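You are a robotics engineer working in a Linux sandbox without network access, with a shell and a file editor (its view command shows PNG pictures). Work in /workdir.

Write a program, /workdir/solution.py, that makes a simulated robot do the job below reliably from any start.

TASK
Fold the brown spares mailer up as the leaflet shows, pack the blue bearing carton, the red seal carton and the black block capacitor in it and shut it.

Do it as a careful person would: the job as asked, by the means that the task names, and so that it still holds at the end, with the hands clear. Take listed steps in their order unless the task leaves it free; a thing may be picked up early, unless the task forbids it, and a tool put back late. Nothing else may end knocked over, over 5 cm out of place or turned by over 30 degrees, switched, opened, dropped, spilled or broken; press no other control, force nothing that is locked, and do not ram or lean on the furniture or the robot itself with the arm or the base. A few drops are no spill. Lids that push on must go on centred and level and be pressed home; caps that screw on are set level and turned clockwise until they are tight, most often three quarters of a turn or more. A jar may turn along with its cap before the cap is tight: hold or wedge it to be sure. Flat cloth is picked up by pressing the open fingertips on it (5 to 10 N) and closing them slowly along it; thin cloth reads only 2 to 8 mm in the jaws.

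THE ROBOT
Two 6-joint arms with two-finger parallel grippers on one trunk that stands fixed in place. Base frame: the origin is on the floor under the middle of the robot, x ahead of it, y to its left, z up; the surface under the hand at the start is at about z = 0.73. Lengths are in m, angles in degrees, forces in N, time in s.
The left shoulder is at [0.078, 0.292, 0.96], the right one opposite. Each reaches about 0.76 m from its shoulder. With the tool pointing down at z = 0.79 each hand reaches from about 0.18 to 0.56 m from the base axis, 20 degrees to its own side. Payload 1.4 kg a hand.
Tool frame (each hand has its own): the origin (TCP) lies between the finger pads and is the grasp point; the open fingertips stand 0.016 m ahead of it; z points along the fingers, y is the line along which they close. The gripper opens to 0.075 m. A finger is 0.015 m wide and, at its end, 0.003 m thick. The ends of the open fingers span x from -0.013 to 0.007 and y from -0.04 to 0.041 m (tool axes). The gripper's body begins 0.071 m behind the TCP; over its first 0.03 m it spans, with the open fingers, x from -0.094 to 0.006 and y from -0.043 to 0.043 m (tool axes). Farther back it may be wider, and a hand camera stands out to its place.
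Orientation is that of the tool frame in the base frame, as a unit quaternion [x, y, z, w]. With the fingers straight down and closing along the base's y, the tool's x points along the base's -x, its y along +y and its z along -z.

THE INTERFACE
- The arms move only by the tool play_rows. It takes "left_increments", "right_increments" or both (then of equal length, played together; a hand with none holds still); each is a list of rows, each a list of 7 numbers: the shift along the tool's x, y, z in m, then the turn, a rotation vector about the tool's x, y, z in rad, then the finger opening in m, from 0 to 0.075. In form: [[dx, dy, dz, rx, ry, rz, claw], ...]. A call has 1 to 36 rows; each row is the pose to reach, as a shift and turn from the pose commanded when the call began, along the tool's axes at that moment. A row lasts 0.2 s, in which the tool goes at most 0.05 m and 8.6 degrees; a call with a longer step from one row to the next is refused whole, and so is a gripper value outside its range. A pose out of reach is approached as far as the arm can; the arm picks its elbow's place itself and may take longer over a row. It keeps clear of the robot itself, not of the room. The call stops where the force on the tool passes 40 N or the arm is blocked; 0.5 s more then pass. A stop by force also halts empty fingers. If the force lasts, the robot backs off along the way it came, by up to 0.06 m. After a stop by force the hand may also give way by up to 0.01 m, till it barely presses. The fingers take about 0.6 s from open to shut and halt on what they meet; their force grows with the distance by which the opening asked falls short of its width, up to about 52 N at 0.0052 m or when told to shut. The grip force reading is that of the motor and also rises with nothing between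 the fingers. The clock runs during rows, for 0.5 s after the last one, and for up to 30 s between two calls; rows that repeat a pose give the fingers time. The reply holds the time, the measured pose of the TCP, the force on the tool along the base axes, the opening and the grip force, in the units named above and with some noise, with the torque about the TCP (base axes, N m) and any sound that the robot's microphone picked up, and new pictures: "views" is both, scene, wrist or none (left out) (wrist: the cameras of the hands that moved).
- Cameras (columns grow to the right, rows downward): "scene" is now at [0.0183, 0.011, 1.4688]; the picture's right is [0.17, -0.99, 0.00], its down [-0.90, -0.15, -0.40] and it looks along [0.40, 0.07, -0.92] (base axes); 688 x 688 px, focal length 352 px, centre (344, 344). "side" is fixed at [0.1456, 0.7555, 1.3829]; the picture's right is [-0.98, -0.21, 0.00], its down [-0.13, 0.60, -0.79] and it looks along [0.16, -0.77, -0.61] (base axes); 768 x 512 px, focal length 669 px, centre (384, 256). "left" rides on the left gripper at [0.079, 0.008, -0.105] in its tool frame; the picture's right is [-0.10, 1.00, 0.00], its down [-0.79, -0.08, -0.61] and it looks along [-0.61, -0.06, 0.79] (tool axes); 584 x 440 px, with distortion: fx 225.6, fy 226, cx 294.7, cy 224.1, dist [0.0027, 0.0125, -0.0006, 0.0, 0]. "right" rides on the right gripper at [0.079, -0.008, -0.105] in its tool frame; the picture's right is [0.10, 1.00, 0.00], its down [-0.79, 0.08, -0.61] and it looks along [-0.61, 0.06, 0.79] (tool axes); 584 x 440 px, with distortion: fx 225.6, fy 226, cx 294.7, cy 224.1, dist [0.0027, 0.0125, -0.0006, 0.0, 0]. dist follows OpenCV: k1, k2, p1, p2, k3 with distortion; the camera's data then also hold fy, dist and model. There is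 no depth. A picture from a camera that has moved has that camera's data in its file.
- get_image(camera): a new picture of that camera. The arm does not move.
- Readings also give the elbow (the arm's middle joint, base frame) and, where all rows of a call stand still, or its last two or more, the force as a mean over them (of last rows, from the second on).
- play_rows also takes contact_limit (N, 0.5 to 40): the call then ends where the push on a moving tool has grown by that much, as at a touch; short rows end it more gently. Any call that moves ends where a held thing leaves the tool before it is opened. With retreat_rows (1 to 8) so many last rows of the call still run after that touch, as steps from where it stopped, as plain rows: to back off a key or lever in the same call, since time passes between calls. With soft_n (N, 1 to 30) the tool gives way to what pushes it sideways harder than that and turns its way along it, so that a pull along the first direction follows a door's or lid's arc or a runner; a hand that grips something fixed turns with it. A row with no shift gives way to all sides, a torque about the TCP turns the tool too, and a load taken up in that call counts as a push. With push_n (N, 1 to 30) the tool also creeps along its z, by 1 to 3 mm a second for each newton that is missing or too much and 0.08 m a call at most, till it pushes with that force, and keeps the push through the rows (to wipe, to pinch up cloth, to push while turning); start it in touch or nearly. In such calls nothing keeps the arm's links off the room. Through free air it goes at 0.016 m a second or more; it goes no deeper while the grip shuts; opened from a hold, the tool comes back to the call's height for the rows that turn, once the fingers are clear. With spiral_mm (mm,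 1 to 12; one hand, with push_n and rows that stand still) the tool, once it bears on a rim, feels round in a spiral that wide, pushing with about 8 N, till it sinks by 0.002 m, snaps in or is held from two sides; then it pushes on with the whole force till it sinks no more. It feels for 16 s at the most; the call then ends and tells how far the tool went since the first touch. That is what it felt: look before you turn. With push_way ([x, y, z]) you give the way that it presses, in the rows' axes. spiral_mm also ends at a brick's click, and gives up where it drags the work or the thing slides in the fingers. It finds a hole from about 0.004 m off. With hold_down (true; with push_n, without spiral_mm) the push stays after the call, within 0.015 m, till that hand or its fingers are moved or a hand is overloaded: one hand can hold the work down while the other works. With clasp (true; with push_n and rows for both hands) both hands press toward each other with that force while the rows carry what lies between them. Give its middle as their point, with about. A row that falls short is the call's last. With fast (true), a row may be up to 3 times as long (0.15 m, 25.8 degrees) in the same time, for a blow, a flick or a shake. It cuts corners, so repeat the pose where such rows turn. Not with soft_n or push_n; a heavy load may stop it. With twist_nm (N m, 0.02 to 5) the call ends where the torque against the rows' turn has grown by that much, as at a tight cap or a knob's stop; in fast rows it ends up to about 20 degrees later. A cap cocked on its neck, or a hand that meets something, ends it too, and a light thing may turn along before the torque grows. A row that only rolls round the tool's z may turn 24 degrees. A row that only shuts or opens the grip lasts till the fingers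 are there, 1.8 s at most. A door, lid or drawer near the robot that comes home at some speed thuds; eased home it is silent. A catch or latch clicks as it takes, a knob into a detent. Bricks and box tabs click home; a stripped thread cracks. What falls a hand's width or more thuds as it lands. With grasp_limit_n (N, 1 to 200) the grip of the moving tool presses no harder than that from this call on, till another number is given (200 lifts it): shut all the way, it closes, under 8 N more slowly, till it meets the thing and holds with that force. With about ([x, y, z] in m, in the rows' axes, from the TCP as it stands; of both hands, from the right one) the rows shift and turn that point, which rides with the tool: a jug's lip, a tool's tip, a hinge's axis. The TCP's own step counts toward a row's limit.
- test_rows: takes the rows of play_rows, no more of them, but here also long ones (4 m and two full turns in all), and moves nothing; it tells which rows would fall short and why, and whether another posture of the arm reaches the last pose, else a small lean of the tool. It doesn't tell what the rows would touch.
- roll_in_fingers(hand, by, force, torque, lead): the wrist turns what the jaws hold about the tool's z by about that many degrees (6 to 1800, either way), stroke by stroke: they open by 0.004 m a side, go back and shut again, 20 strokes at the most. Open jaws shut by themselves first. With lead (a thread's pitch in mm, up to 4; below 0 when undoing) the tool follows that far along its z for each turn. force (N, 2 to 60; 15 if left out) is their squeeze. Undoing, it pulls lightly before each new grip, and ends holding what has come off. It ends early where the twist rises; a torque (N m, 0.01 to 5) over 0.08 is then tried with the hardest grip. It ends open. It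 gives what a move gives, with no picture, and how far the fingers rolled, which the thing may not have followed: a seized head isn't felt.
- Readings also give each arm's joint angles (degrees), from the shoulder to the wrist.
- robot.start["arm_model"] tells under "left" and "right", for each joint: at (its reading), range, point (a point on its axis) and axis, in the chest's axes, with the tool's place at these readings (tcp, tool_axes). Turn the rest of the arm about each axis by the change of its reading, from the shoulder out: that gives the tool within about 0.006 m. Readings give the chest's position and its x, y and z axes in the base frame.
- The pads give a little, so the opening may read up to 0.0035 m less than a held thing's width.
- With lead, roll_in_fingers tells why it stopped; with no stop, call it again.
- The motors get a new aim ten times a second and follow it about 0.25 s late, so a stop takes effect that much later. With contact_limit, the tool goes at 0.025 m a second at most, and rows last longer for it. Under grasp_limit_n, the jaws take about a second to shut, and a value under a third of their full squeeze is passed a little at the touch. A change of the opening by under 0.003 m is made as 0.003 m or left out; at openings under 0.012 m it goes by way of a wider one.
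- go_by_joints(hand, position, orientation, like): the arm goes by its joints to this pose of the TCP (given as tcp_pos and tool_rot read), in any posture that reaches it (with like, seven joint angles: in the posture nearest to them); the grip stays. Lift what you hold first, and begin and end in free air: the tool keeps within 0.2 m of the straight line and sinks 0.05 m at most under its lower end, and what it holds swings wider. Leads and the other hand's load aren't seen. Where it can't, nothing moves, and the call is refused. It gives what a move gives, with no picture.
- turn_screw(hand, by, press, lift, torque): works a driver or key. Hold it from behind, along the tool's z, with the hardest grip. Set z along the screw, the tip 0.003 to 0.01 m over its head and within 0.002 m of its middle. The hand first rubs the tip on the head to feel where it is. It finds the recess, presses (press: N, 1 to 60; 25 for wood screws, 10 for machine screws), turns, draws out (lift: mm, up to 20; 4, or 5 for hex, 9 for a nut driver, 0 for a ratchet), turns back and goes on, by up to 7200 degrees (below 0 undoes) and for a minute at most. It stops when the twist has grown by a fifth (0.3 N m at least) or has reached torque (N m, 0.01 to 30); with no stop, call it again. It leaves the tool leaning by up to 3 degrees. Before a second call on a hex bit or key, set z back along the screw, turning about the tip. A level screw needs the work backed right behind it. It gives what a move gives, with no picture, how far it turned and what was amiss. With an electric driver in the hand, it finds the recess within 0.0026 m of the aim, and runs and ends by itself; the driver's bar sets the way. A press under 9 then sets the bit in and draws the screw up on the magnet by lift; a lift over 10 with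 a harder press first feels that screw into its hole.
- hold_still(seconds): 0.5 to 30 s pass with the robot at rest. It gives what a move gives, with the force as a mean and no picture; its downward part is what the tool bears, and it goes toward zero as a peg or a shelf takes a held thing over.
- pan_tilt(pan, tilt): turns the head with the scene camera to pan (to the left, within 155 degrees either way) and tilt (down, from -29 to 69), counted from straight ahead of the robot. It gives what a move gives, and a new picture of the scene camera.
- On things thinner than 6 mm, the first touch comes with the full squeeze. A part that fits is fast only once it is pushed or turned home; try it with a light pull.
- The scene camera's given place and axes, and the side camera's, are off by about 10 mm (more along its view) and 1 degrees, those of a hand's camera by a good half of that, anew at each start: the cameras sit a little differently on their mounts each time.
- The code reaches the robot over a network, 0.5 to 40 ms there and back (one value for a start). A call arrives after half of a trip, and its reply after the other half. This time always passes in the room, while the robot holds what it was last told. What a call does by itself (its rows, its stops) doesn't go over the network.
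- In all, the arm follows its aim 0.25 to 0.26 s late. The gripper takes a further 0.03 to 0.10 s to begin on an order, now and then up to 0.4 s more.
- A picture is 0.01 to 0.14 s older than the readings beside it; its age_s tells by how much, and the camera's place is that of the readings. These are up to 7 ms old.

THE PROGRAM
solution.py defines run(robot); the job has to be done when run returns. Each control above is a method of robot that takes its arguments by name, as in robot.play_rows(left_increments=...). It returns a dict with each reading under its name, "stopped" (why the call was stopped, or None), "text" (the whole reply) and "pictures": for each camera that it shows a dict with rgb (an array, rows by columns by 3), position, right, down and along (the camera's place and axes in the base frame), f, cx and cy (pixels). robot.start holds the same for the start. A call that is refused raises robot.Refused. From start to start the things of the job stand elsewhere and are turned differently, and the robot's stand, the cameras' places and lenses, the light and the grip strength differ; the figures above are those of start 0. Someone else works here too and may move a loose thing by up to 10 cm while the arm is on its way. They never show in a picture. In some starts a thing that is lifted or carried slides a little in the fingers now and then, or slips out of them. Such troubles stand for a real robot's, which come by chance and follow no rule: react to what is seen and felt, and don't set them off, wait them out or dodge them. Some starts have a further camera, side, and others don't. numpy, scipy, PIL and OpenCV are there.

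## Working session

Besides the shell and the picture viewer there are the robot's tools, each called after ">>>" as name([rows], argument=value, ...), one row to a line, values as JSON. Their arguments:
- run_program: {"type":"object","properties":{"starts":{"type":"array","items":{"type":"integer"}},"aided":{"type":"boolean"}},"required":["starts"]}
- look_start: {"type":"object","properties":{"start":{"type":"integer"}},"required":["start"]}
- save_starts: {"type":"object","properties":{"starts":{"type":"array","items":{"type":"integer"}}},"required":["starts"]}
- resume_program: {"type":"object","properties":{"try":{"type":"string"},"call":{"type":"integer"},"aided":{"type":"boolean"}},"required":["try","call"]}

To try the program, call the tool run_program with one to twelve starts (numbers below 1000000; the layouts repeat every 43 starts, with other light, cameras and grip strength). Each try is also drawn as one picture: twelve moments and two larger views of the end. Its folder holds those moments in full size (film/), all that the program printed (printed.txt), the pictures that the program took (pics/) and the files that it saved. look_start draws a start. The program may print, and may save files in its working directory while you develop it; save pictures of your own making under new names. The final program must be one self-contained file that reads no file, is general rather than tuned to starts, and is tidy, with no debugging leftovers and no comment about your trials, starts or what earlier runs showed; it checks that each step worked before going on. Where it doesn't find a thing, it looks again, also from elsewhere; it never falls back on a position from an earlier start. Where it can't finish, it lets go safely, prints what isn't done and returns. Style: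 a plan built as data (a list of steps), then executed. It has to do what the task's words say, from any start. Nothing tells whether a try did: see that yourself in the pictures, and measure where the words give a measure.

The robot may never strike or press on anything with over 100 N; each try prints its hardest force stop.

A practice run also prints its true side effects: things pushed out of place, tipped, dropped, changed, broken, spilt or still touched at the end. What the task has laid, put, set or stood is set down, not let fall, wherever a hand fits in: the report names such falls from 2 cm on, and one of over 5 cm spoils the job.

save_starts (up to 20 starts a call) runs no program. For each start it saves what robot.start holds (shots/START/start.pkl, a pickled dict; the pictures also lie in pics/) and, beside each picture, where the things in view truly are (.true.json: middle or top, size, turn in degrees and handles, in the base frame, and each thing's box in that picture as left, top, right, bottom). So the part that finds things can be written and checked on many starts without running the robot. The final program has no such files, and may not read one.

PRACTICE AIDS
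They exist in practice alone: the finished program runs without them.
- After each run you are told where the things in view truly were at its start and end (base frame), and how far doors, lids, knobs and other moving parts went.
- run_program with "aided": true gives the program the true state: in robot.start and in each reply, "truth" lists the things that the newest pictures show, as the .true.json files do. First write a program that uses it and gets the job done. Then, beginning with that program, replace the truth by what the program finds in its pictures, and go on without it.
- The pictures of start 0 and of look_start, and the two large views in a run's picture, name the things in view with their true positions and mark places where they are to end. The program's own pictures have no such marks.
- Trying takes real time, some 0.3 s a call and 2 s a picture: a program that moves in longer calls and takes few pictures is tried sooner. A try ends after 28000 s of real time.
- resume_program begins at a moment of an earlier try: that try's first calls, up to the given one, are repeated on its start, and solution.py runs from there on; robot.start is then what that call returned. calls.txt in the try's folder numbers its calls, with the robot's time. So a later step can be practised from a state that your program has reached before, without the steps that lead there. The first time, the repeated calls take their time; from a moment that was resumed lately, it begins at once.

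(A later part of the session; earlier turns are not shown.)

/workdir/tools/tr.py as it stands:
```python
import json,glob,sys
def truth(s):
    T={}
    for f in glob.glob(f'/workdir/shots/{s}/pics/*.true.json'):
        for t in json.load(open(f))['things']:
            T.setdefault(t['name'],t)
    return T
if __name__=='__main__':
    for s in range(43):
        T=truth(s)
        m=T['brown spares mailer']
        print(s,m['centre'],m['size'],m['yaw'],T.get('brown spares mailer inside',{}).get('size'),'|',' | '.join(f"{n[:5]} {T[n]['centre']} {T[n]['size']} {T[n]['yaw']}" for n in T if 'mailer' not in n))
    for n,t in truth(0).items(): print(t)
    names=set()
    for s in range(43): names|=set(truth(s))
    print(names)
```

View /workdir/runs/004_start5/film.png

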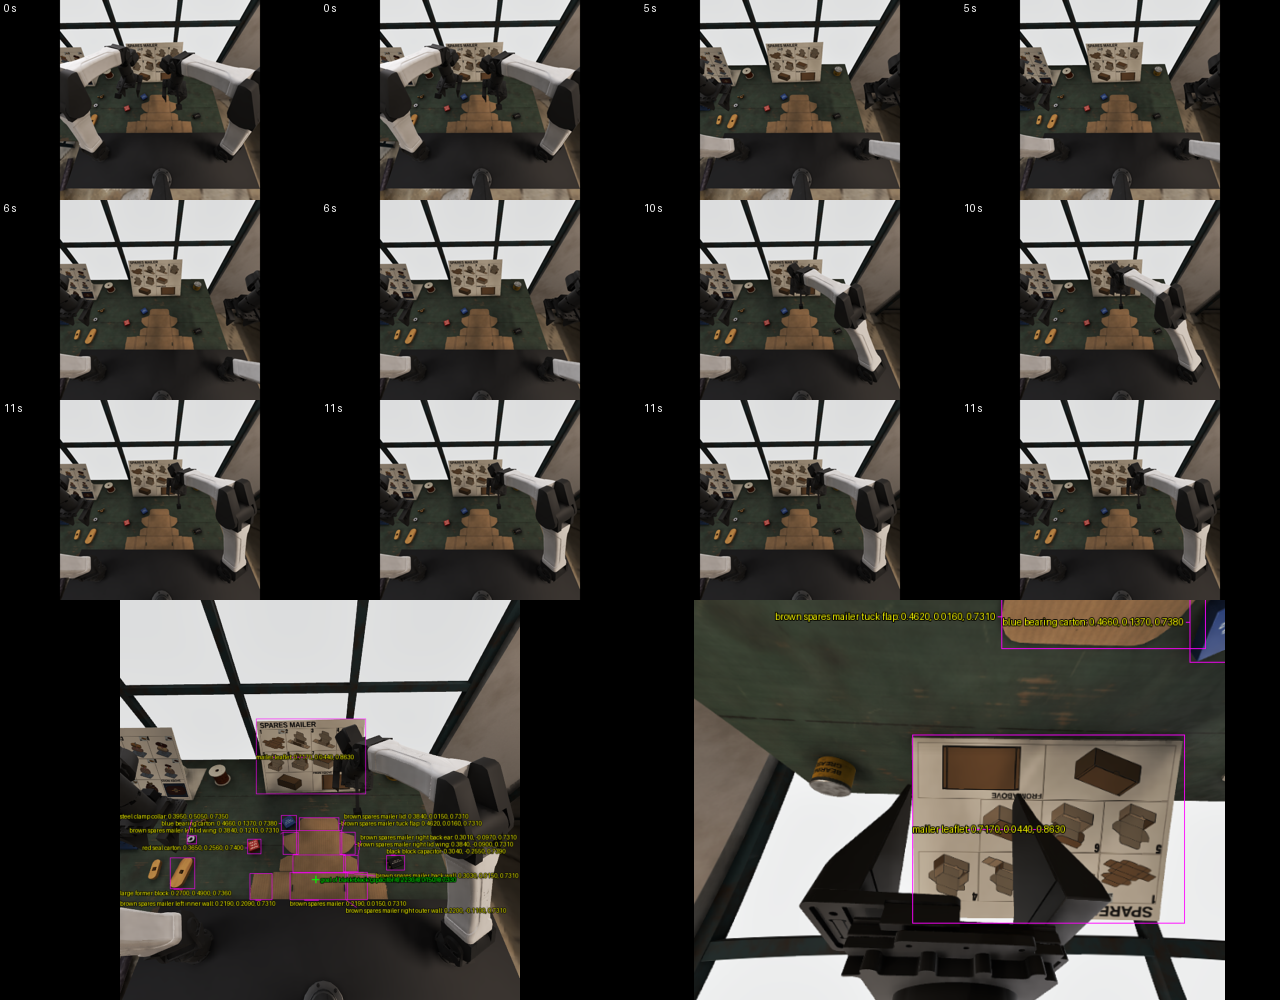

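```bash
cd /workdir; cat > solution.py <<'E'
import numpy as np, os, sys, time
from scipy.spatial.transform import Rotation as Rot

def rows_to(r, hand, p, R, claw=0.075, step=0.03, ang=6):
    p0=np.array(r[hand+'_tcp_pos']); R0=Rot.from_quat(r[hand+'_tool_rot'])
    d=R0.inv().apply(np.array(p)-p0); w=(R0.inv()*R).as_rotvec()
    n=int(max(2,np.ceil(np.linalg.norm(d)/step),np.ceil(np.degrees(np.linalg.norm(w))/ang)))
    return [[*(d*k/n),*(w*k/n),claw] for k in range(1,n+1)]

def run(robot):
    r=robot.start
    D=Rot.from_quat([0,1,0,0])
    E=lambda s,a: Rot.from_euler(s,a,degrees=True)
    def go(h,p,R,claw=0.075,views='wrist'):
        nonlocal r
        r=robot.play_rows(**{h+'_increments':rows_to(r,h,p,R,claw)},views=views)
        print(r['t'],h,r[h+'_tcp_pos'],r[h+'_tool_rot'],r[h+'_joint angles'],r['stopped'])
    go('left',[0.25,0.40,1.0],D,views='none')
    for y,z in ((-0.06,0.99),(0.04,0.99),(0.13,0.99),(0.13,0.93),(0.04,0.93),(-0.06,0.93)):
        go('right',[0.66,y,z+0.03],E('y',-80)*D)
    go('right',[0.40,0,0.95],E('y',-10)*D)
    for x,y in ((0.50,0.0),(0.42,0.1),(0.42,-0.1),(0.34,-0.16),(0.33,0),(0.34,0.16)):
        go('right',[x,y,0.80],E('y',0)*D)
    go('right',[0.35,-0.1,0.95],D,claw=0.0,views='none')
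    # photograph the right gripper with the left camera
    go('left',[0.40,0.0,1.02],E('x',-70)*E('z',-90)*D,claw=0.075)
    for a in (-45,-90):
        go('right',[0.35,-0.1,0.95],E('z',a)*D,claw=0.0,views='none')
        robot.get_image(camera='left')
    go('right',[0.35,-0.1,0.95],E('z',-90)*D,claw=0.05,views='none')
    robot.get_image(camera='left')
    go('right',[0.35,-0.1,0.95],E('z',0)*D,claw=0.05,views='none')
    robot.get_image(camera='left')
E

```

```text
(no output)
```

>>> run_program(starts=[5])

```text
start 5: the program ran to its end; ended at 38 s after 24 calls; force stops 0; side effects: none; picture: runs/005_start5/film.png
truly, at the start (base frame, m): brown spares mailer middle [0.219, 0.015, 0.731], turned -90.0 degrees; blue bearing carton middle [0.466, 0.137, 0.738], turned -54.0 degrees; brown spares mailer inside top [0.223, 0.015, 0.733], turned -90.0 degrees; red seal carton middle [0.365, 0.256, 0.74], turned 113.0 degrees; black block capacitor middle [0.304, -0.255, 0.739], turned 109.0 degrees; brown spares mailer right back ear middle [0.301, -0.097, 0.731], turned to 0.0 degrees (shut 90.0, open 0.0); brown spares mailer left lid wing middle [0.384, 0.121, 0.731], turned to 0.0 degrees (shut 90.0, open 0.0); brown spares mailer right lid wing middle [0.384, -0.09, 0.731], turned to 0.0 degrees (shut 90.0, open 0.0); brown spares mailer left back ear middle [0.301, 0.128, 0.731], turned to 0.0 degrees (shut 90.0, open 0.0); brown spares mailer back wall middle [0.303, 0.015, 0.731], turned to -0.0 degrees (shut 90.0, open 0.0); brown spares mailer lid middle [0.384, 0.015, 0.731], turned to -0.0 degrees (shut 90.0, open 0.0); brown spares mailer right outer wall middle [0.22, -0.11, 0.731], turned to -0.0 degrees (shut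 90.0, open 0.0); brown spares mailer right wall top middle [0.22, -0.145, 0.731], turned to -0.0 degrees (shut 90.0, open 0.0); brown spares mailer left wall top middle [0.219, 0.175, 0.731], turned to -0.0 degrees (shut 90.0, open 0.0); brown spares mailer left outer wall middle [0.219, 0.14, 0.731], turned to -0.0 degrees (shut 90.0, open 0.0); brown spares mailer left inner wall middle [0.219, 0.209, 0.731], turned to -0.0 degrees (shut 90.0, open 0.0)
truly, at the end (base frame, m): brown spares mailer middle [0.219, 0.015, 0.731], turned -90.0 degrees; blue bearing carton middle [0.466, 0.137, 0.738], turned -54.0 degrees; brown spares mailer inside top [0.223, 0.015, 0.733], turned -90.0 degrees; red seal carton middle [0.365, 0.256, 0.74], turned 113.0 degrees; black block capacitor middle [0.304, -0.255, 0.739], turned 109.0 degrees; brown spares mailer right lid wing middle [0.384, -0.09, 0.731], turned to 0.0 degrees (shut 90.0, open 0.0); brown spares mailer right back ear middle [0.301, -0.097, 0.731], turned to 0.0 degrees (shut 90.0, open 0.0); brown spares mailer lid middle [0.384, 0.015, 0.731], turned to -0.0 degrees (shut 90.0, open 0.0); brown spares mailer back wall middle [0.303, 0.015, 0.731], turned to -0.0 degrees (shut 90.0, open 0.0); brown spares mailer right outer wall middle [0.22, -0.11, 0.731], turned to -0.0 degrees (shut 90.0, open 0.0); brown spares mailer right wall top middle [0.22, -0.145, 0.731], turned to -0.0 degrees (shut 90.0, open 0.0); brown spares mailer right inner wall middle [0.22, -0.178, 0.731], turned to -0.0 degrees (shut 90.0, open 0.0); brown spares mailer tuck flap middle [0.462, 0.016, 0.731], turned to -0.0 degrees (shut 90.0, open 0.0); brown spares mailer right front ear middle [0.138, -0.097, 0.731], turned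 to -0.0 degrees (shut 90.0, open 0.0); brown spares mailer left lid wing middle [0.384, 0.121, 0.731], turned to 0.0 degrees (shut 90.0, open 0.0); brown spares mailer left back ear middle [0.301, 0.128, 0.731], turned to 0.0 degrees (shut 90.0, open 0.0)
truly, parts that move: brown spares mailer right back ear turns from 90 (shut) to 0 (open) degrees: 0 at the start, 0 to 0 on the way, 0 at the end; brown spares mailer left lid wing turns from 90 (shut) to 0 (open) degrees: 0 at the start, 0 to 0 on the way, 0 at the end; brown spares mailer right lid wing turns from 90 (shut) to 0 (open) degrees: 0 at the start, 0 to 0 on the way, 0 at the end; brown spares mailer left back ear turns from 90 (shut) to 0 (open) degrees: 0 at the start, 0 to 0 on the way, 0 at the end; brown spares mailer back wall turns from 90 (shut) to 0 (open) degrees: -0 at the start, -0 to -0 on the way, -0 at the end; brown spares mailer lid turns from 90 (shut) to 0 (open) degrees: -0 at the start, -0 to -0 on the way, -0 at the end; brown spares mailer right outer wall turns from 90 (shut) to 0 (open) degrees: -0 at the start, -0 to -0 on the way, -0 at the end; brown spares mailer right wall top turns from 90 (shut) to 0 (open) degrees: -0 at the start, -0 to -0 on the way, -0 at the end
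2.5 left [0.2504, 0.4, 0.9999] [0.001, 1.0, 0.002, 0.0] [-23.0, -3.8, 0.0, 103.7, 79.9, 90.2, -23.0] None
5.8 right [0.6594, -0.0592, 1.0197] [0.001, 0.768, 0.002, 0.641] [28.4, 39.1, 0.0, 77.8, -15.2, 117.8, 5.7] None
7.2 right [0.66, 0.0392, 1.0211] [-0.003, 0.765, -0.001, 0.644] [37.4, 54.1, 0.0, 50.9, -2.7, 126.6, 7.1] None
8.3 right [0.6592, 0.0826, 1.0076] [-0.011, 0.774, -0.009, 0.634] [40.8, 72.3, 0.0, 17.1, 15.5, 129.8, 8.0] None
9.0 right [0.6606, 0.0903, 1.0236] [0.008, 0.754, 0.009, 0.657] [41.3, 73.0, 0.0, 15.4, 12.0, 130.7, 8.3] None
10.2 right [0.6575, 0.0394, 0.954] [0.001, 0.769, -0.004, 0.639] [37.6, 56.9, 0.0, 60.4, -13.9, 127.3, 7.9] None
11.6 right [0.6578, -0.0612, 0.9487] [-0.007, 0.775, -0.005, 0.632] [28.3, 44.1, 0.0, 84.8, -25.8, 117.6, 5.2] None
14.5 right [0.4019, -0.0005, 0.9538] [-0.004, 0.995, -0.001, 0.096] [40.4, 44.7, 0.0, 47.4, 79.5, 97.2, 39.4] None
15.8 right [0.449, -0.0033, 0.8669] [0.002, 0.999, -0.008, 0.035] [35.4, 70.9, 0.0, 18.4, 88.1, 93.0, 35.5] None
16.6 right [0.4477, 0.0052, 0.864] [0.001, 0.999, -0.002, 0.037] [36.1, 72.0, 0.0, 16.8, 87.9, 92.6, 36.1] None
18.1 right [0.4266, -0.0945, 0.8015] [0.0, 1.0, 0.01, 0.017] [26.5, 47.9, 0.0, 77.8, 52.2, 89.9, 26.5] None
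19.4 right [0.3332, -0.1628, 0.799] [0.002, 1.0, -0.005, -0.017] [23.3, 30.0, 0.0, 110.5, 41.5, 89.8, 23.4] None
21.2 right [0.3317, 0.0024, 0.8024] [-0.003, 1.0, 0.003, 0.005] [43.9, 44.6, 0.0, 83.8, 50.9, 90.2, 43.5] None
22.9 right [0.3346, 0.1171, 0.7952] [-0.001, 1.0, -0.009, -0.008] [52.6, 80.5, 0.0, 16.1, 84.8, 90.0, 52.5] None
25.2 right [0.3522, -0.0992, 0.951] [0.004, 1.0, 0.006, 0.012] [30.8, 25.3, 0.0, 80.0, 73.2, 90.1, 31.3] None
29.6 left [0.3989, 0.0004, 1.0223] [0.577, 0.58, -0.408, 0.406] [25.0, 11.0, 0.0, 104.5, 14.8, 31.5, -35.6] None
31.7 right [0.3493, -0.1003, 0.9496] [0.377, 0.926, 0.0, -0.004] [27.6, 20.5, 0.0, 87.3, 72.5, 89.7, 71.9] None
33.9 right [0.3484, -0.1023, 0.9501] [0.697, 0.717, 0.001, 0.001] [28.0, 12.5, 0.0, 97.5, 69.9, 90.0, 116.4] None
34.6 right [0.3493, -0.1023, 0.9507] [0.697, 0.717, 0.0, -0.001] [27.9, 12.6, 0.0, 97.2, 70.1, 89.9, 116.3] None
38.2 right [0.3515, -0.1002, 0.9503] [0.014, 1.0, 0.002, 0.001] [30.6, 26.3, 0.0, 78.9, 74.7, 89.9, 32.2] None
```

```bash
cd /workdir; cat > tools/sheet.py <<'E'
import sys,glob
from PIL import Image,ImageDraw
# usage: sheet.py out cols scale files...
out,cols,sc=sys.argv[1],int(sys.argv[2]),float(sys.argv[3]); fs=sys.argv[4:]
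ims=[]
for f in fs:
    im=Image.open(f).convert('RGB')
    if 'left' in f.split('/')[-1] or 'right' in f.split('/')[-1]: im=im.rotate(180)
    im=im.resize((int(im.width*sc),int(im.height*sc)),Image.LANCZOS); ImageDraw.Draw(im).text((3,3),f.split('/')[-1],fill=(255,255,0)); ims.append(im)
w=max(i.width for i in ims);h=max(i.height for i in ims)
W=Image.new('RGB',(w*cols,h*((len(ims)+cols-1)//cols)))
for i,im in enumerate(ims): W.paste(im,((i%cols)*w,(i//cols)*h))
W.save(out)
E
P=runs/005_start5/pics; python3 tools/sheet.py /tmp/a.png 3 1.2 $P/00[2-7]_right.png;  python3 tools/sheet.py /tmp/b.png 3 1.1 $P/00[89]_right.png $P/01[0-4]_right.png;  python3 tools/sheet.py /tmp/c.png 3 1.1 $P/01[5-9]_left.png $P/02?_left.png
```

```text
Traceback (most recent call last):
  File "/workdir/tools/sheet.py", line 7, in <module>
    im=Image.open(f).convert('RGB')
       ~~~~~~~~~~^^^
FileNotFoundError: [Errno 2] No such file or directory: 'runs/005_start5/pics/01[5-9]_left.png'
```

View /tmp/a.png

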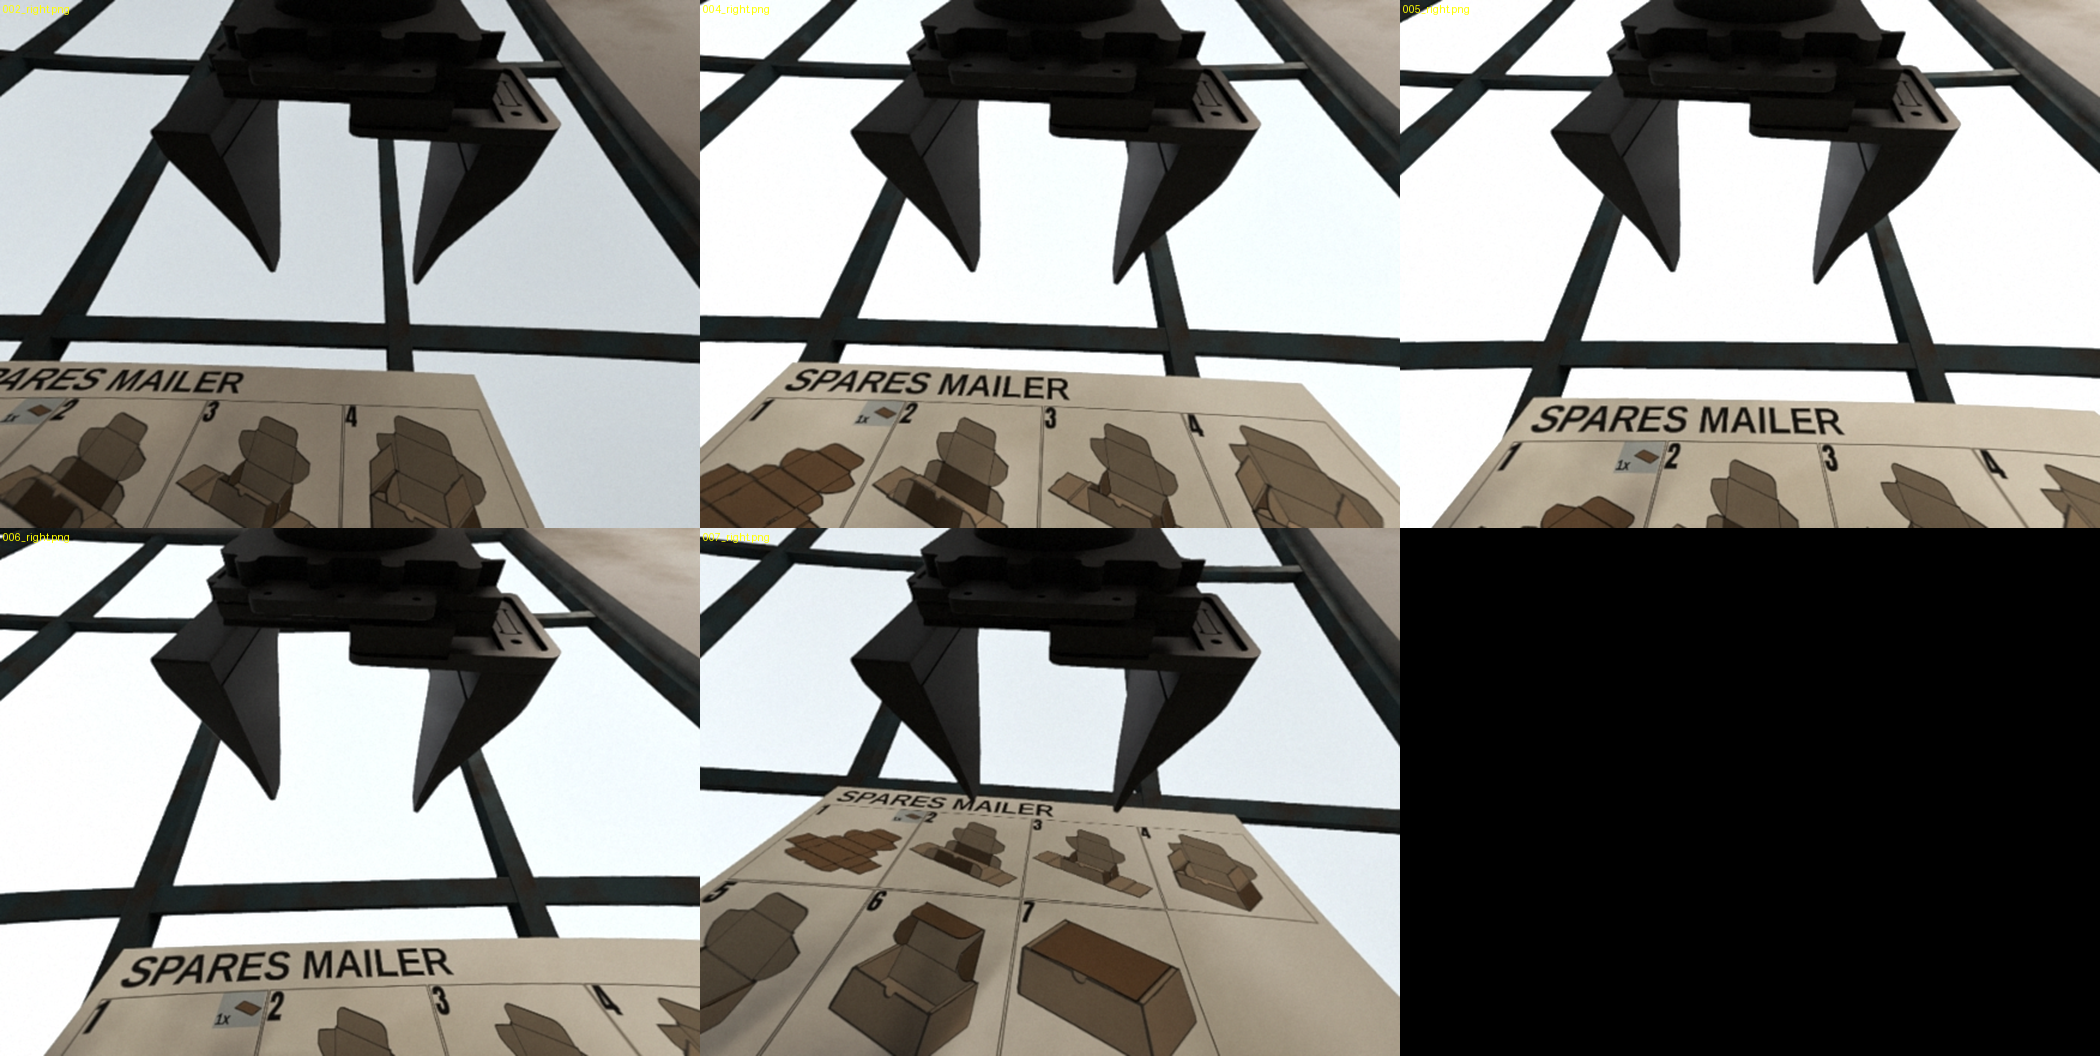

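View /tmp/b.png

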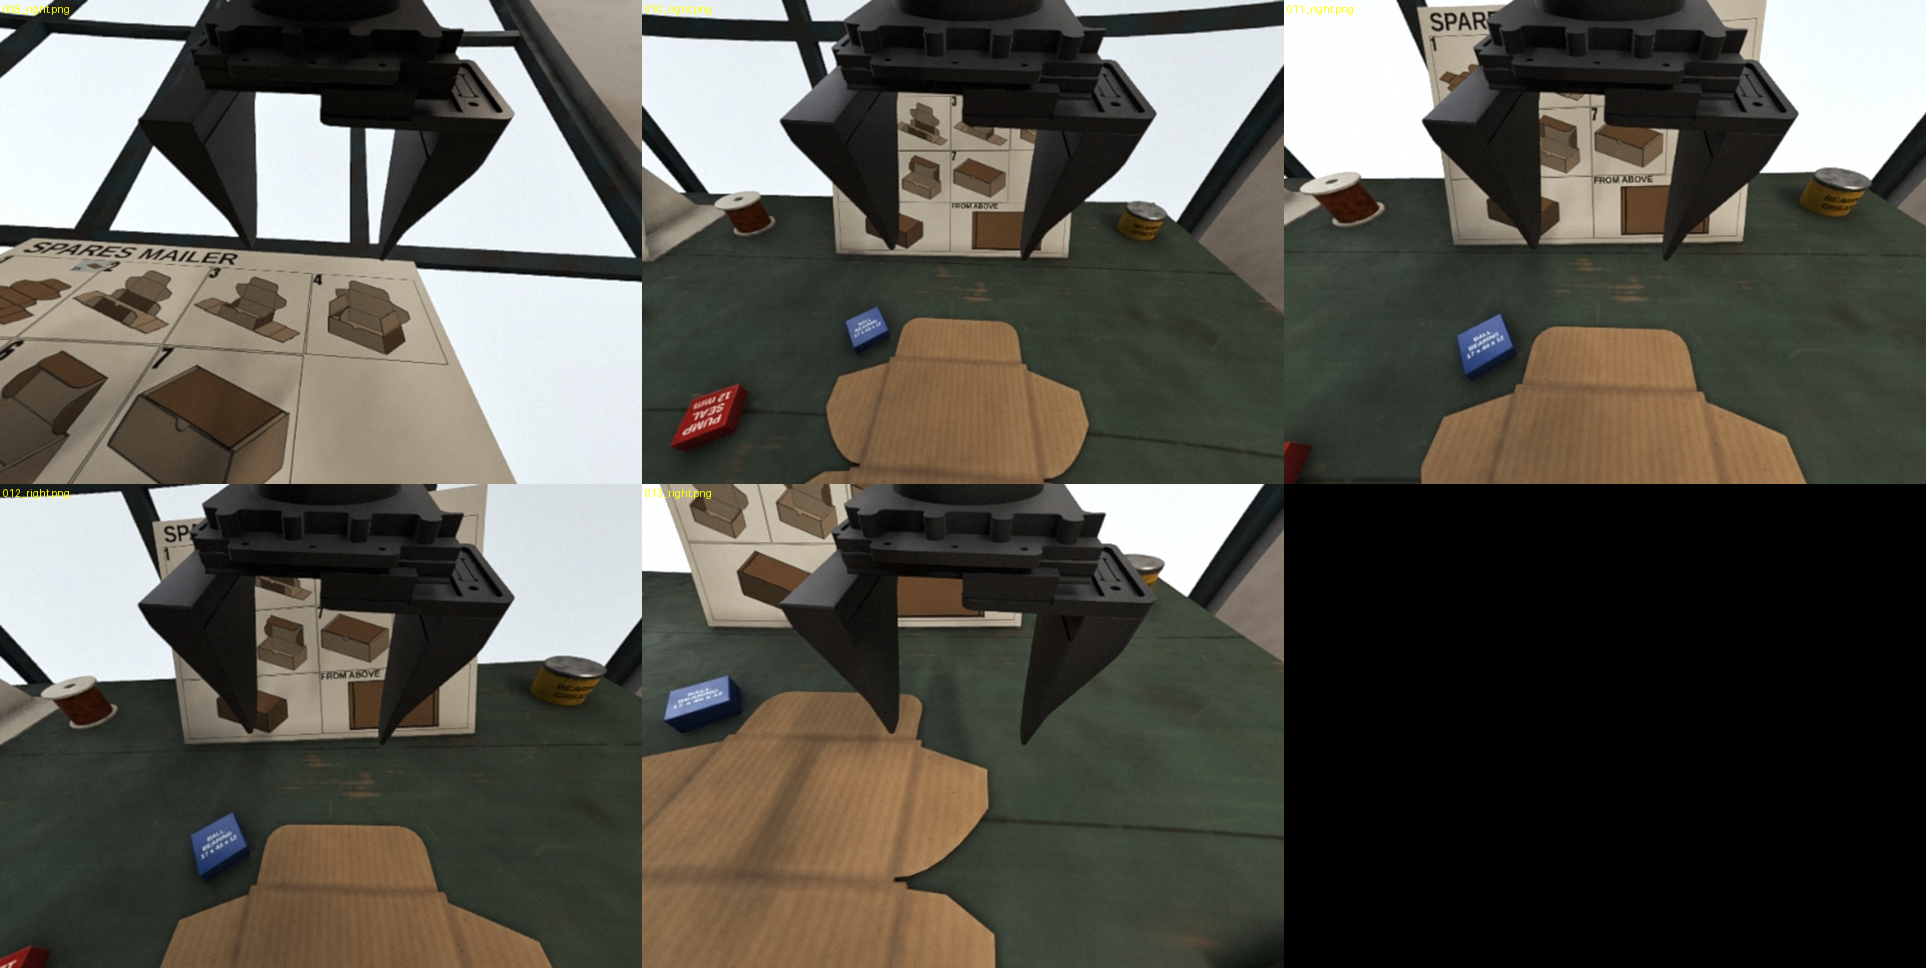

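View /tmp/c.png

```text
The path /tmp/c.png does not exist. Please provide a valid path.
```

```bash
cd /workdir; P=runs/005_start5/pics; ls $P | grep png | tr '\n' ' '; python3 tools/sheet.py /tmp/b.png 3 1.2 $P/01[5-9]_right.png;  python3 tools/sheet.py /tmp/c.png 3 1.2 $P/02?_left.png; python3 - <<'E'
import cv2,numpy as np
im=cv2.rotate(cv2.imread('/workdir/runs/005_start5/pics/007_right.png'),cv2.ROTATE_180)
cv2.imwrite('/tmp/a.png',cv2.resize(im[200:,:],None,fx=3.4,fy=4.5,interpolation=cv2.INTER_CUBIC))
E
```

```text
000_left.png 000_right.png 000_scene.png 000_side.png 002_right.png 004_right.png 005_right.png 006_right.png 007_right.png 008_right.png 010_right.png 011_right.png 012_right.png 013_right.png 015_right.png 016_right.png 017_right.png 020_left.png 023_left.png 025_left.png 027_left.png 030_left.png 
```

View /tmp/a.png

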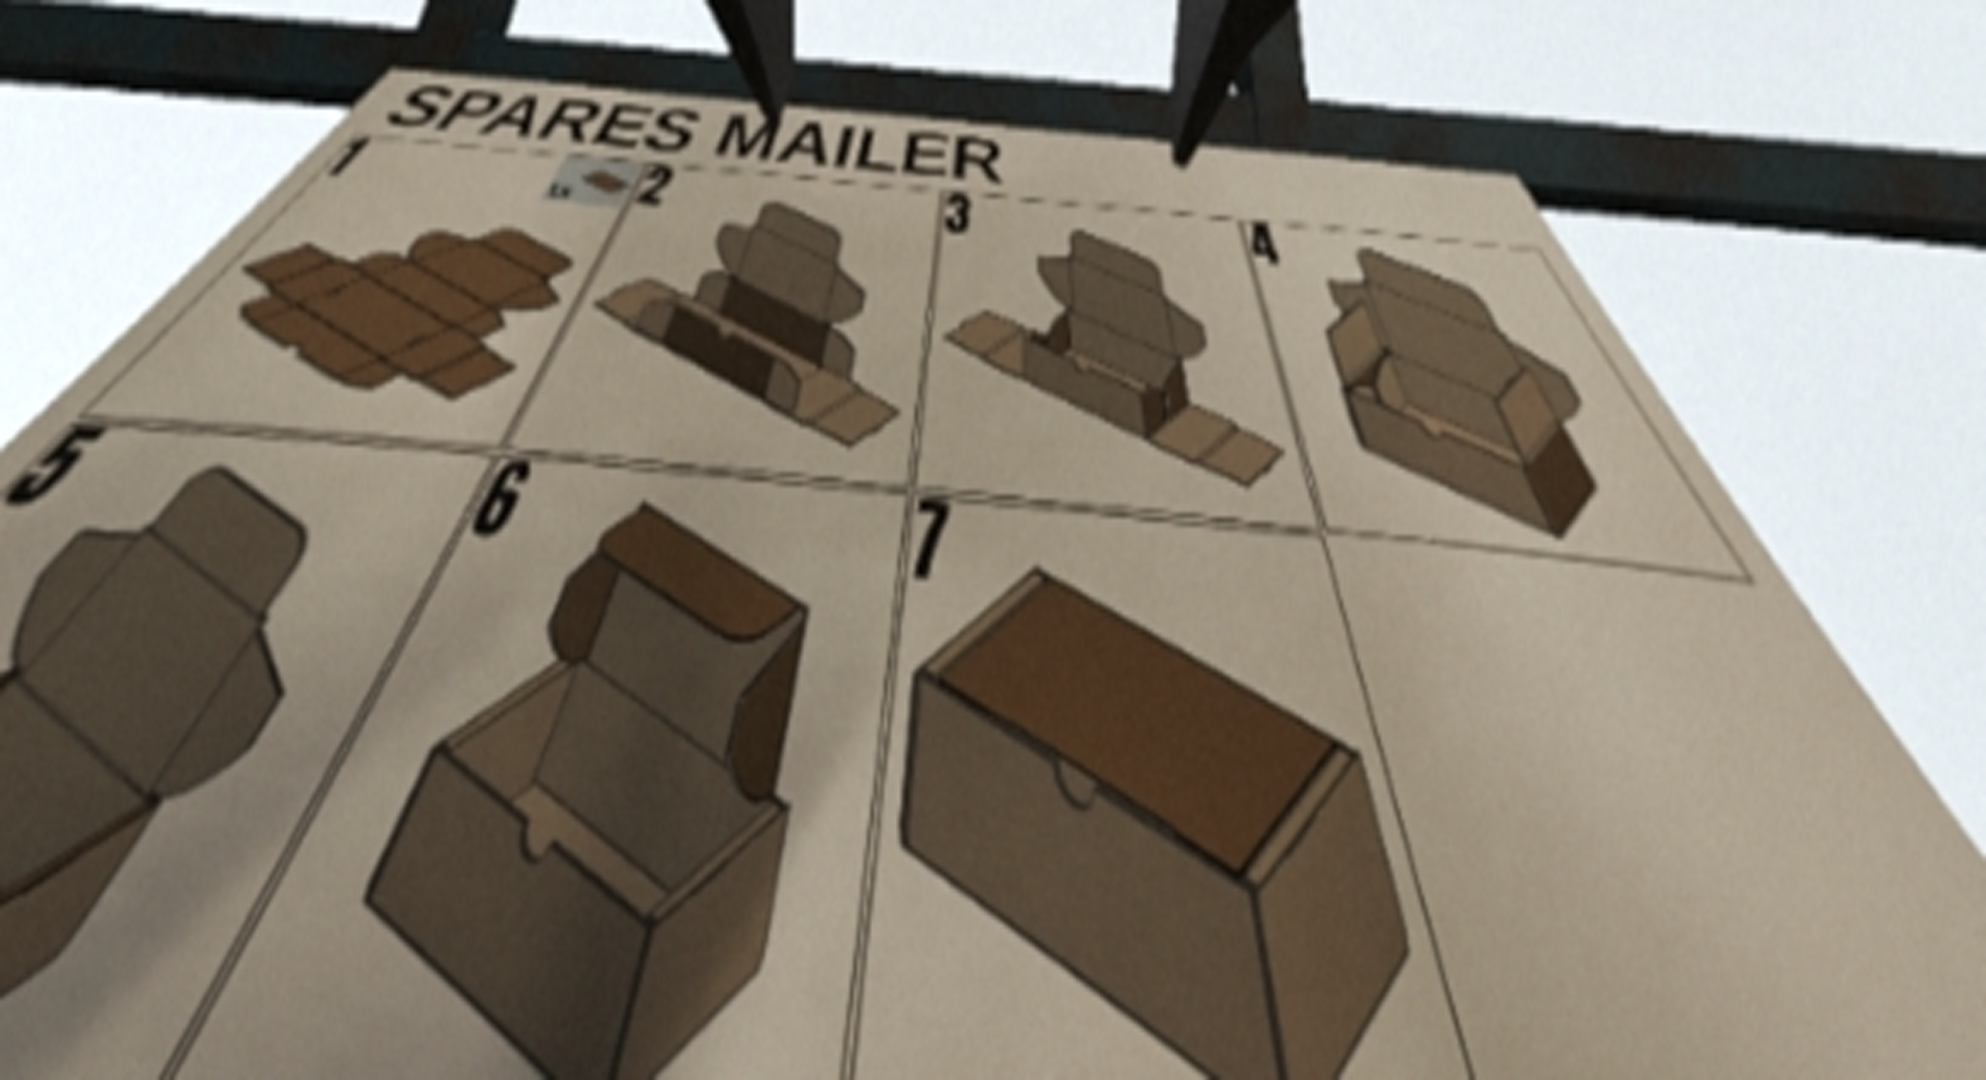

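View /tmp/b.png

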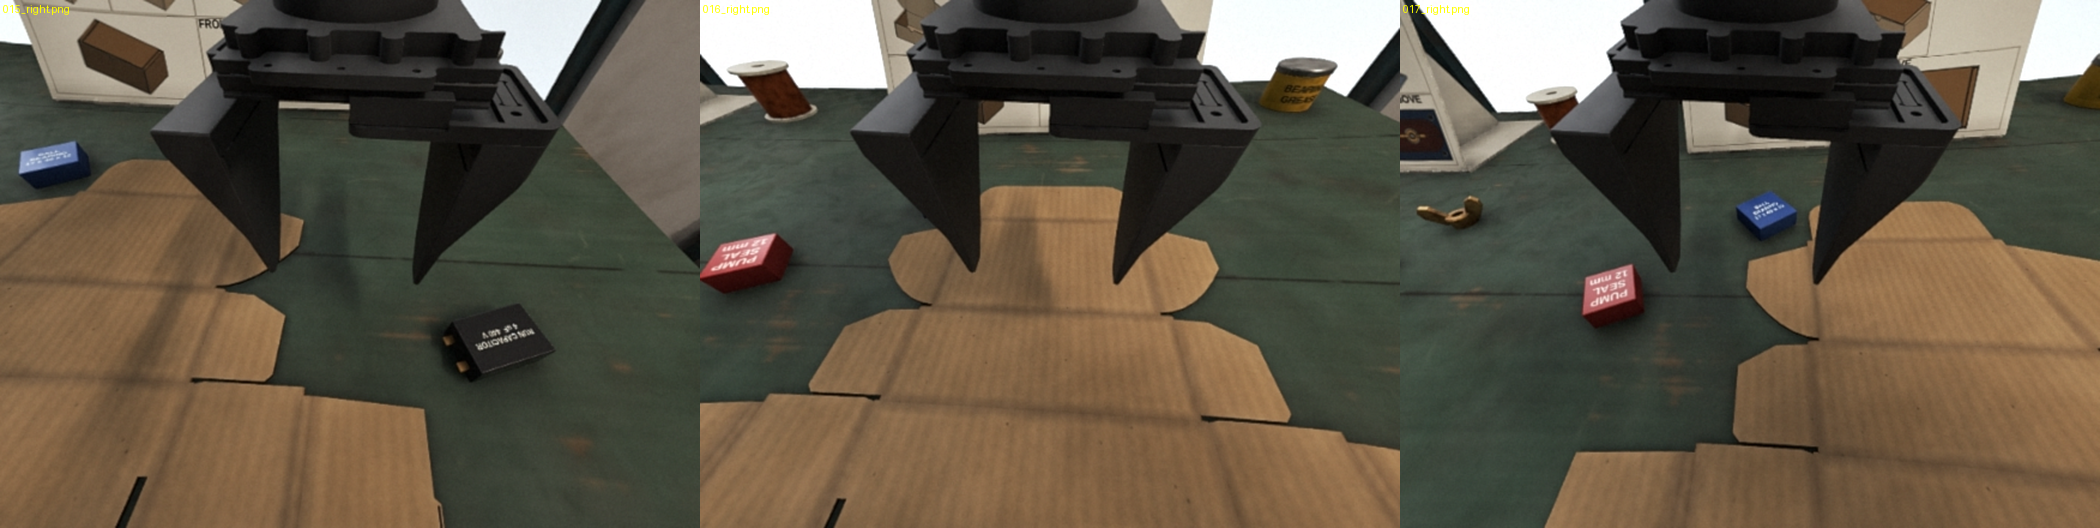

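View /tmp/c.png

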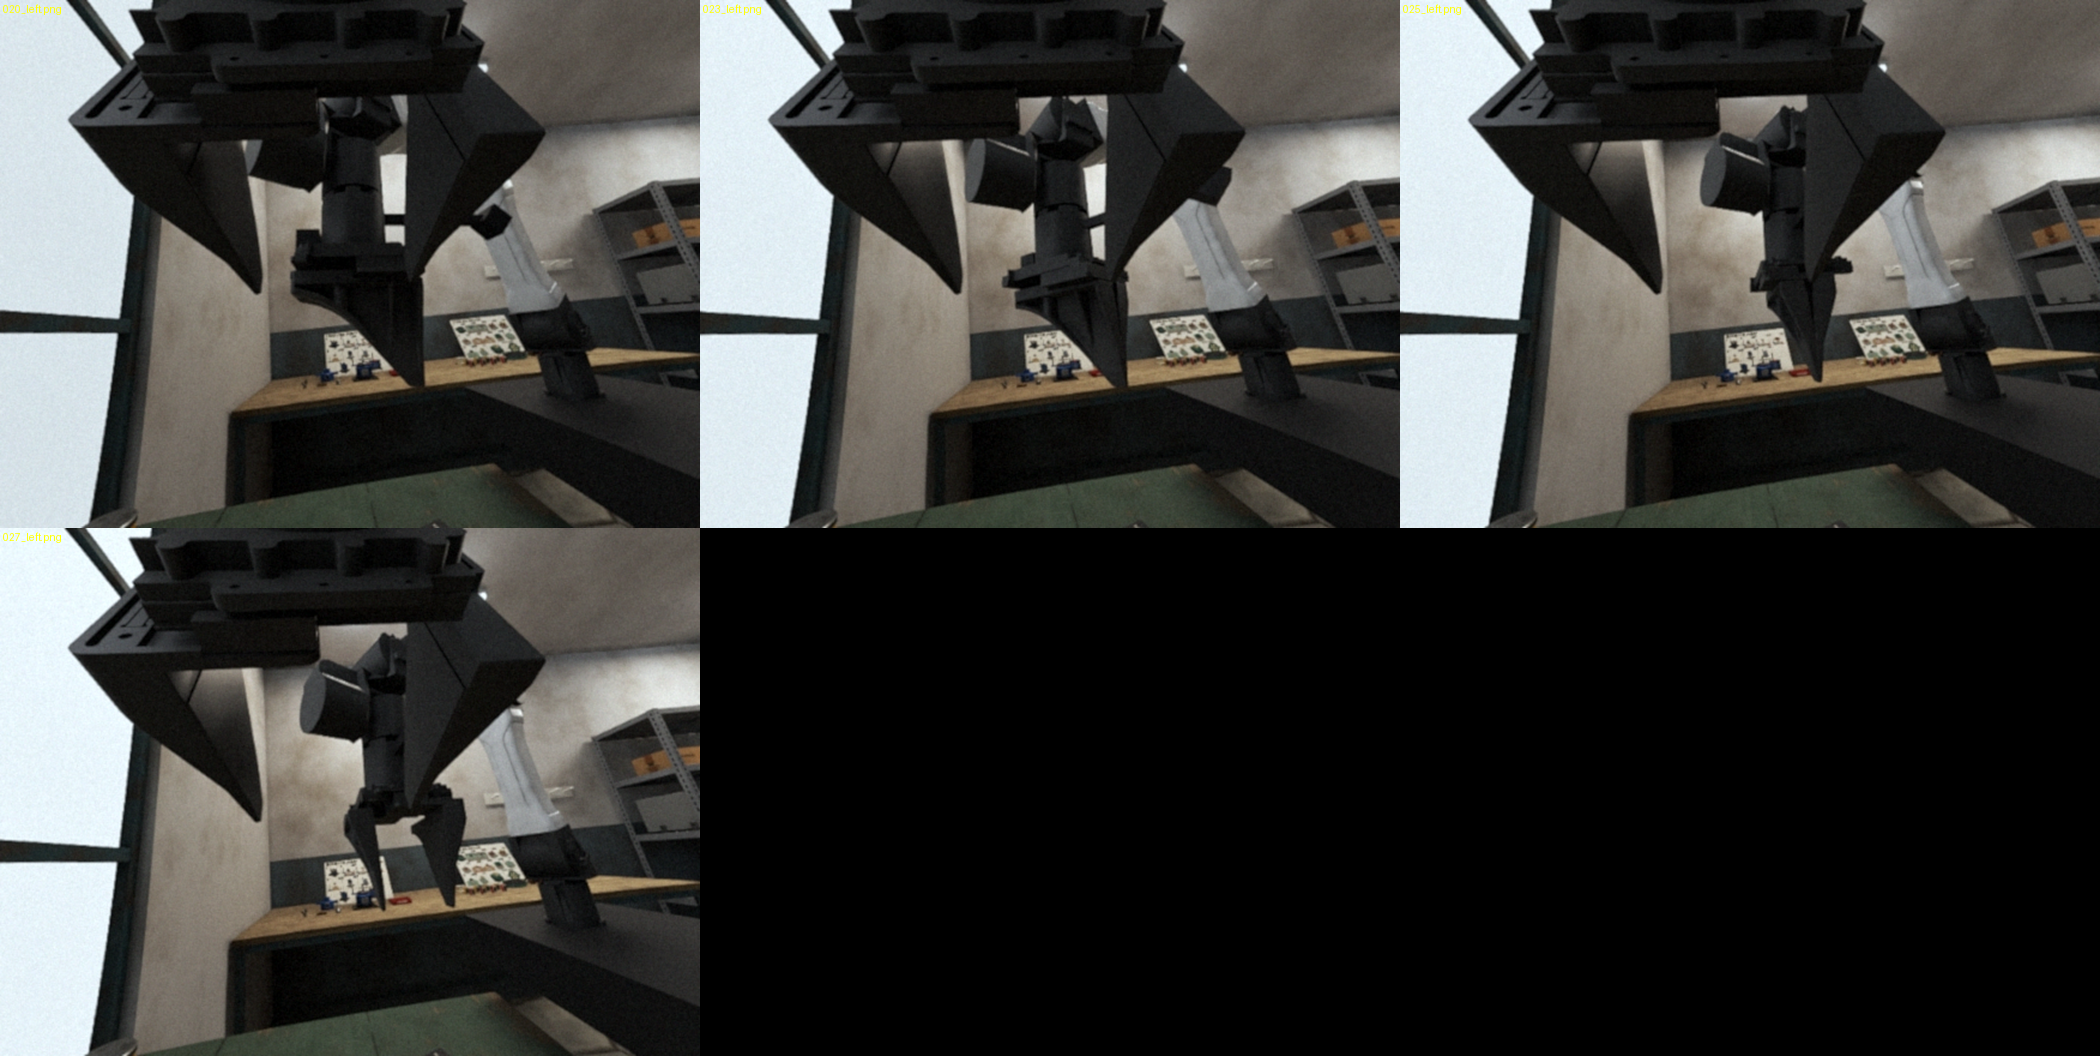

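```bash
cd /workdir; mkdir -p dev; cat > dev/lib0.py <<'E'
import numpy as np, os, sys, time, pickle
from scipy.spatial.transform import Rotation as Rot
np.set_printoptions(precision=4,suppress=True,linewidth=200)
def rx(a): return Rot.from_euler('x',a,degrees=True).as_matrix()
def ry(a): return Rot.from_euler('y',a,degrees=True).as_matrix()
def rz(a): return Rot.from_euler('z',a,degrees=True).as_matrix()
def pose(R=np.eye(3),p=(0,0,0)):
    T=np.eye(4);T[:3,:3]=R;T[:3,3]=p;return T
inv=np.linalg.inv
DOWN=np.diag([-1.,1,-1])
TIP=np.array([0,0,0.016])
def tip_pose(R,p): return pose(R,np.array(p)-R@TIP)
class Bot:
    def __init__(s,robot):
        s.robot=robot; s.r=robot.start; s.log=[]; s.n=0
        s.cmd={h:s.meas(h) for h in('left','right')}
        s.claw={h:min(0.075,s.r[h+'_opening']) for h in s.cmd}
        s.truth={}
        s.note()
    def note(s):
        if 'truth' in s.r: s.truth={t['name'].replace('brown spares mailer','m'):t for t in s.r['truth']}
    def meas(s,h): return pose(Rot.from_quat(s.r[h+'_tool_rot']).as_matrix(),s.r[h+'_tcp_pos'])
    def tip(s,h): return (s.meas(h)@[*TIP,1])[:3]
    def call(s,name,**kw):
        s.r=getattr(s.robot,name)(**kw); s.n+=1; s.note()
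        s.log.append((name,{k:v for k,v in kw.items()},{k:v for k,v in s.r.items() if k not in('pictures',)},{h:T.copy() for h,T in s.cmd.items()}))
        return s.r
    def move(s,left=None,right=None,v=0.15,w=35,hold=0,**kw):
        paths={h:p for h,p in(('left',left),('right',right)) if p is not None}
        paths={h:([p] if not isinstance(p,list) else p) for h,p in paths.items()}
        paths={h:[(q if isinstance(q,tuple) else (q,None)) for q in p] for h,p in paths.items()}
        N=max(len(p) for p in paths.values()); seq={h:[] for h in paths}
        cur={h:(s.cmd[h],s.claw[h]) for h in paths}
        for i in range(N):
            n=1;seg={}
            for h,p in paths.items():
                T,c=p[min(i,len(p)-1)]; A,c0=cur[h]
                if T is None:T=A
                if c is None:c=c0
                d=T[:3,3]-A[:3,3]; rv=Rot.from_matrix(A[:3,:3].T@T[:3,:3]).as_rotvec()
                n=max(n,int(np.ceil(np.linalg.norm(d)/(v*.2)-1e-6)),int(np.ceil(np.degrees(np.linalg.norm(rv))/(w*.2)-1e-6)))
                seg[h]=(A,d,rv,c0,c); cur[h]=(T,c)
            for h,(A,d,rv,c0,c) in seg.items():
                for k in range(1,n+1): seq[h].append((pose(A[:3,:3]@Rot.from_rotvec(rv*k/n).as_matrix(),A[:3,3]+d*k/n),c0+(c-c0)*k/n))
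        for h in seq: seq[h]+= [seq[h][-1]]*hold
        L=len(next(iter(seq.values()))); views=kw.pop('views',None)
        for a in range(0,L,36):
            args=dict(kw)
            for h in seq:
                I=inv(s.cmd[h]); rows=[]
                for T,c in seq[h][a:a+36]:
                    D=I@T; rows.append([*map(float,D[:3,3]),*map(float,Rot.from_matrix(D[:3,:3]).as_rotvec()),float(np.clip(c,0,.075))])
                args[h+'_increments']=rows; s.cmd[h],s.claw[h]=seq[h][a:a+36][-1]
            if views and a+36>=L: args['views']=views
            s.call('play_rows',**args)
            if s.r['stopped']:
                print('STOP',s.r['stopped'])
                for h in seq: s.cmd[h]=s.meas(h)
                break
        return s.r
    def show(s,h,tag=''):
        M=s.meas(h);C=s.cmd[h]
        print(f"{s.n} t{s.r['t']} {tag} {h[0]} tip",(s.tip(h)*1000).round(1),'err',((M[:3,3]-C[:3,3])*1000).round(1),np.degrees(Rot.from_matrix(M[:3,:3]@C[:3,:3].T).as_rotvec()).round(1),'F',s.r[h+'_force'],'op',s.r[h+'_opening'])
    def angles(s):
        print('   ',{n[2:]:t['now'] for n,t in s.truth.items() if 'now' in t and abs(t['now'])>.4}, (s.truth['m']['centre'],s.truth['m']['yaw'],s.truth['m']['tilt']) if 'm' in s.truth else '')
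    def box(s):
        m=s.truth['m']; return pose(rz(m['yaw']),[*m['centre'][:2],0.73])
    def save(s): pickle.dump((s.log,s.cmd,s.claw),open('log.pkl','wb'))
E
cat > dev/e1.py <<'E'
def run(robot):
    b=Bot(robot); B=b.box()
    P=lambda x,y,z:(B@[x/1e3,y/1e3,z/1e3,1])[:3]
    b.move(left=(tip_pose(DOWN,[.3,.25,.9]),0.0),right=(tip_pose(DOWN,[.3,-.25,.9]),0.0),views='scene')
    for h,p in(('right',P(180,85,0)),('left',P(-180,85,0)),('right',P(0,0,0))):
        b.move(**{h:tip_pose(DOWN,p+[0,0,.06])}); b.show(h)
        b.move(**{h:tip_pose(DOWN,p+[0,0,.015])},views='wrist'); b.show(h)
        for z in (12,9,6,3,0,-3,-6,-10,-15,-20):
            b.move(**{h:tip_pose(DOWN,p+[0,0,z/1e3])},hold=2); b.show(h,z)
        b.call('get_image',camera=h)
        b.move(**{h:tip_pose(DOWN,p+[0,0,-.008])},hold=2); b.show(h,-8)
        for d in(3,6,10,15,20,30):
            b.move(**{h:tip_pose(DOWN,p+[d/1e3,0,-.008])},hold=2); b.show(h,'x%d'%d)
        for d in(3,6,10,15,20,30):
            b.move(**{h:tip_pose(DOWN,p+[.03,d/1e3,-.008])},hold=2); b.show(h,'y%d'%d)
        b.move(**{h:tip_pose(DOWN,p+[0.03,0.03,.1])},views='scene'); b.show(h); b.angles()
    b.save()
E
cat dev/lib0.py dev/e1.py > solution.py
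python3 - <<'E'
import cv2,numpy as np,pickle,sys
sys.path.insert(0,'/workdir/tools')
from tr import truth
for s in (1,3):
    d=pickle.load(open(f'/workdir/shots/{s}/start.pkl','rb')); p=d['pictures']['side']; m=truth(s)['brown spares mailer']
    y=np.radians(m['yaw']); xs,ys=np.meshgrid(np.arange(-250,250,.25),np.arange(300,-140,-.25))
    X=m['centre'][0]+(np.cos(y)*xs-np.sin(y)*ys)/1e3; Y=m['centre'][1]+(np.sin(y)*xs+np.cos(y)*ys)/1e3
    Q=np.stack([X,Y,X*0+.733],-1)-p['position']
    z=Q@p['along']; u=Q@p['right']/z*p['f']+p['cx']; v=Q@p['down']/z*p['f']+p['cy']
    cv2.imwrite(f'/tmp/r{s}.png',cv2.remap(p['rgb'][...,::-1].copy(),u.astype('f'),v.astype('f'),cv2.INTER_CUBIC))
E
```

```text
(no output)
```

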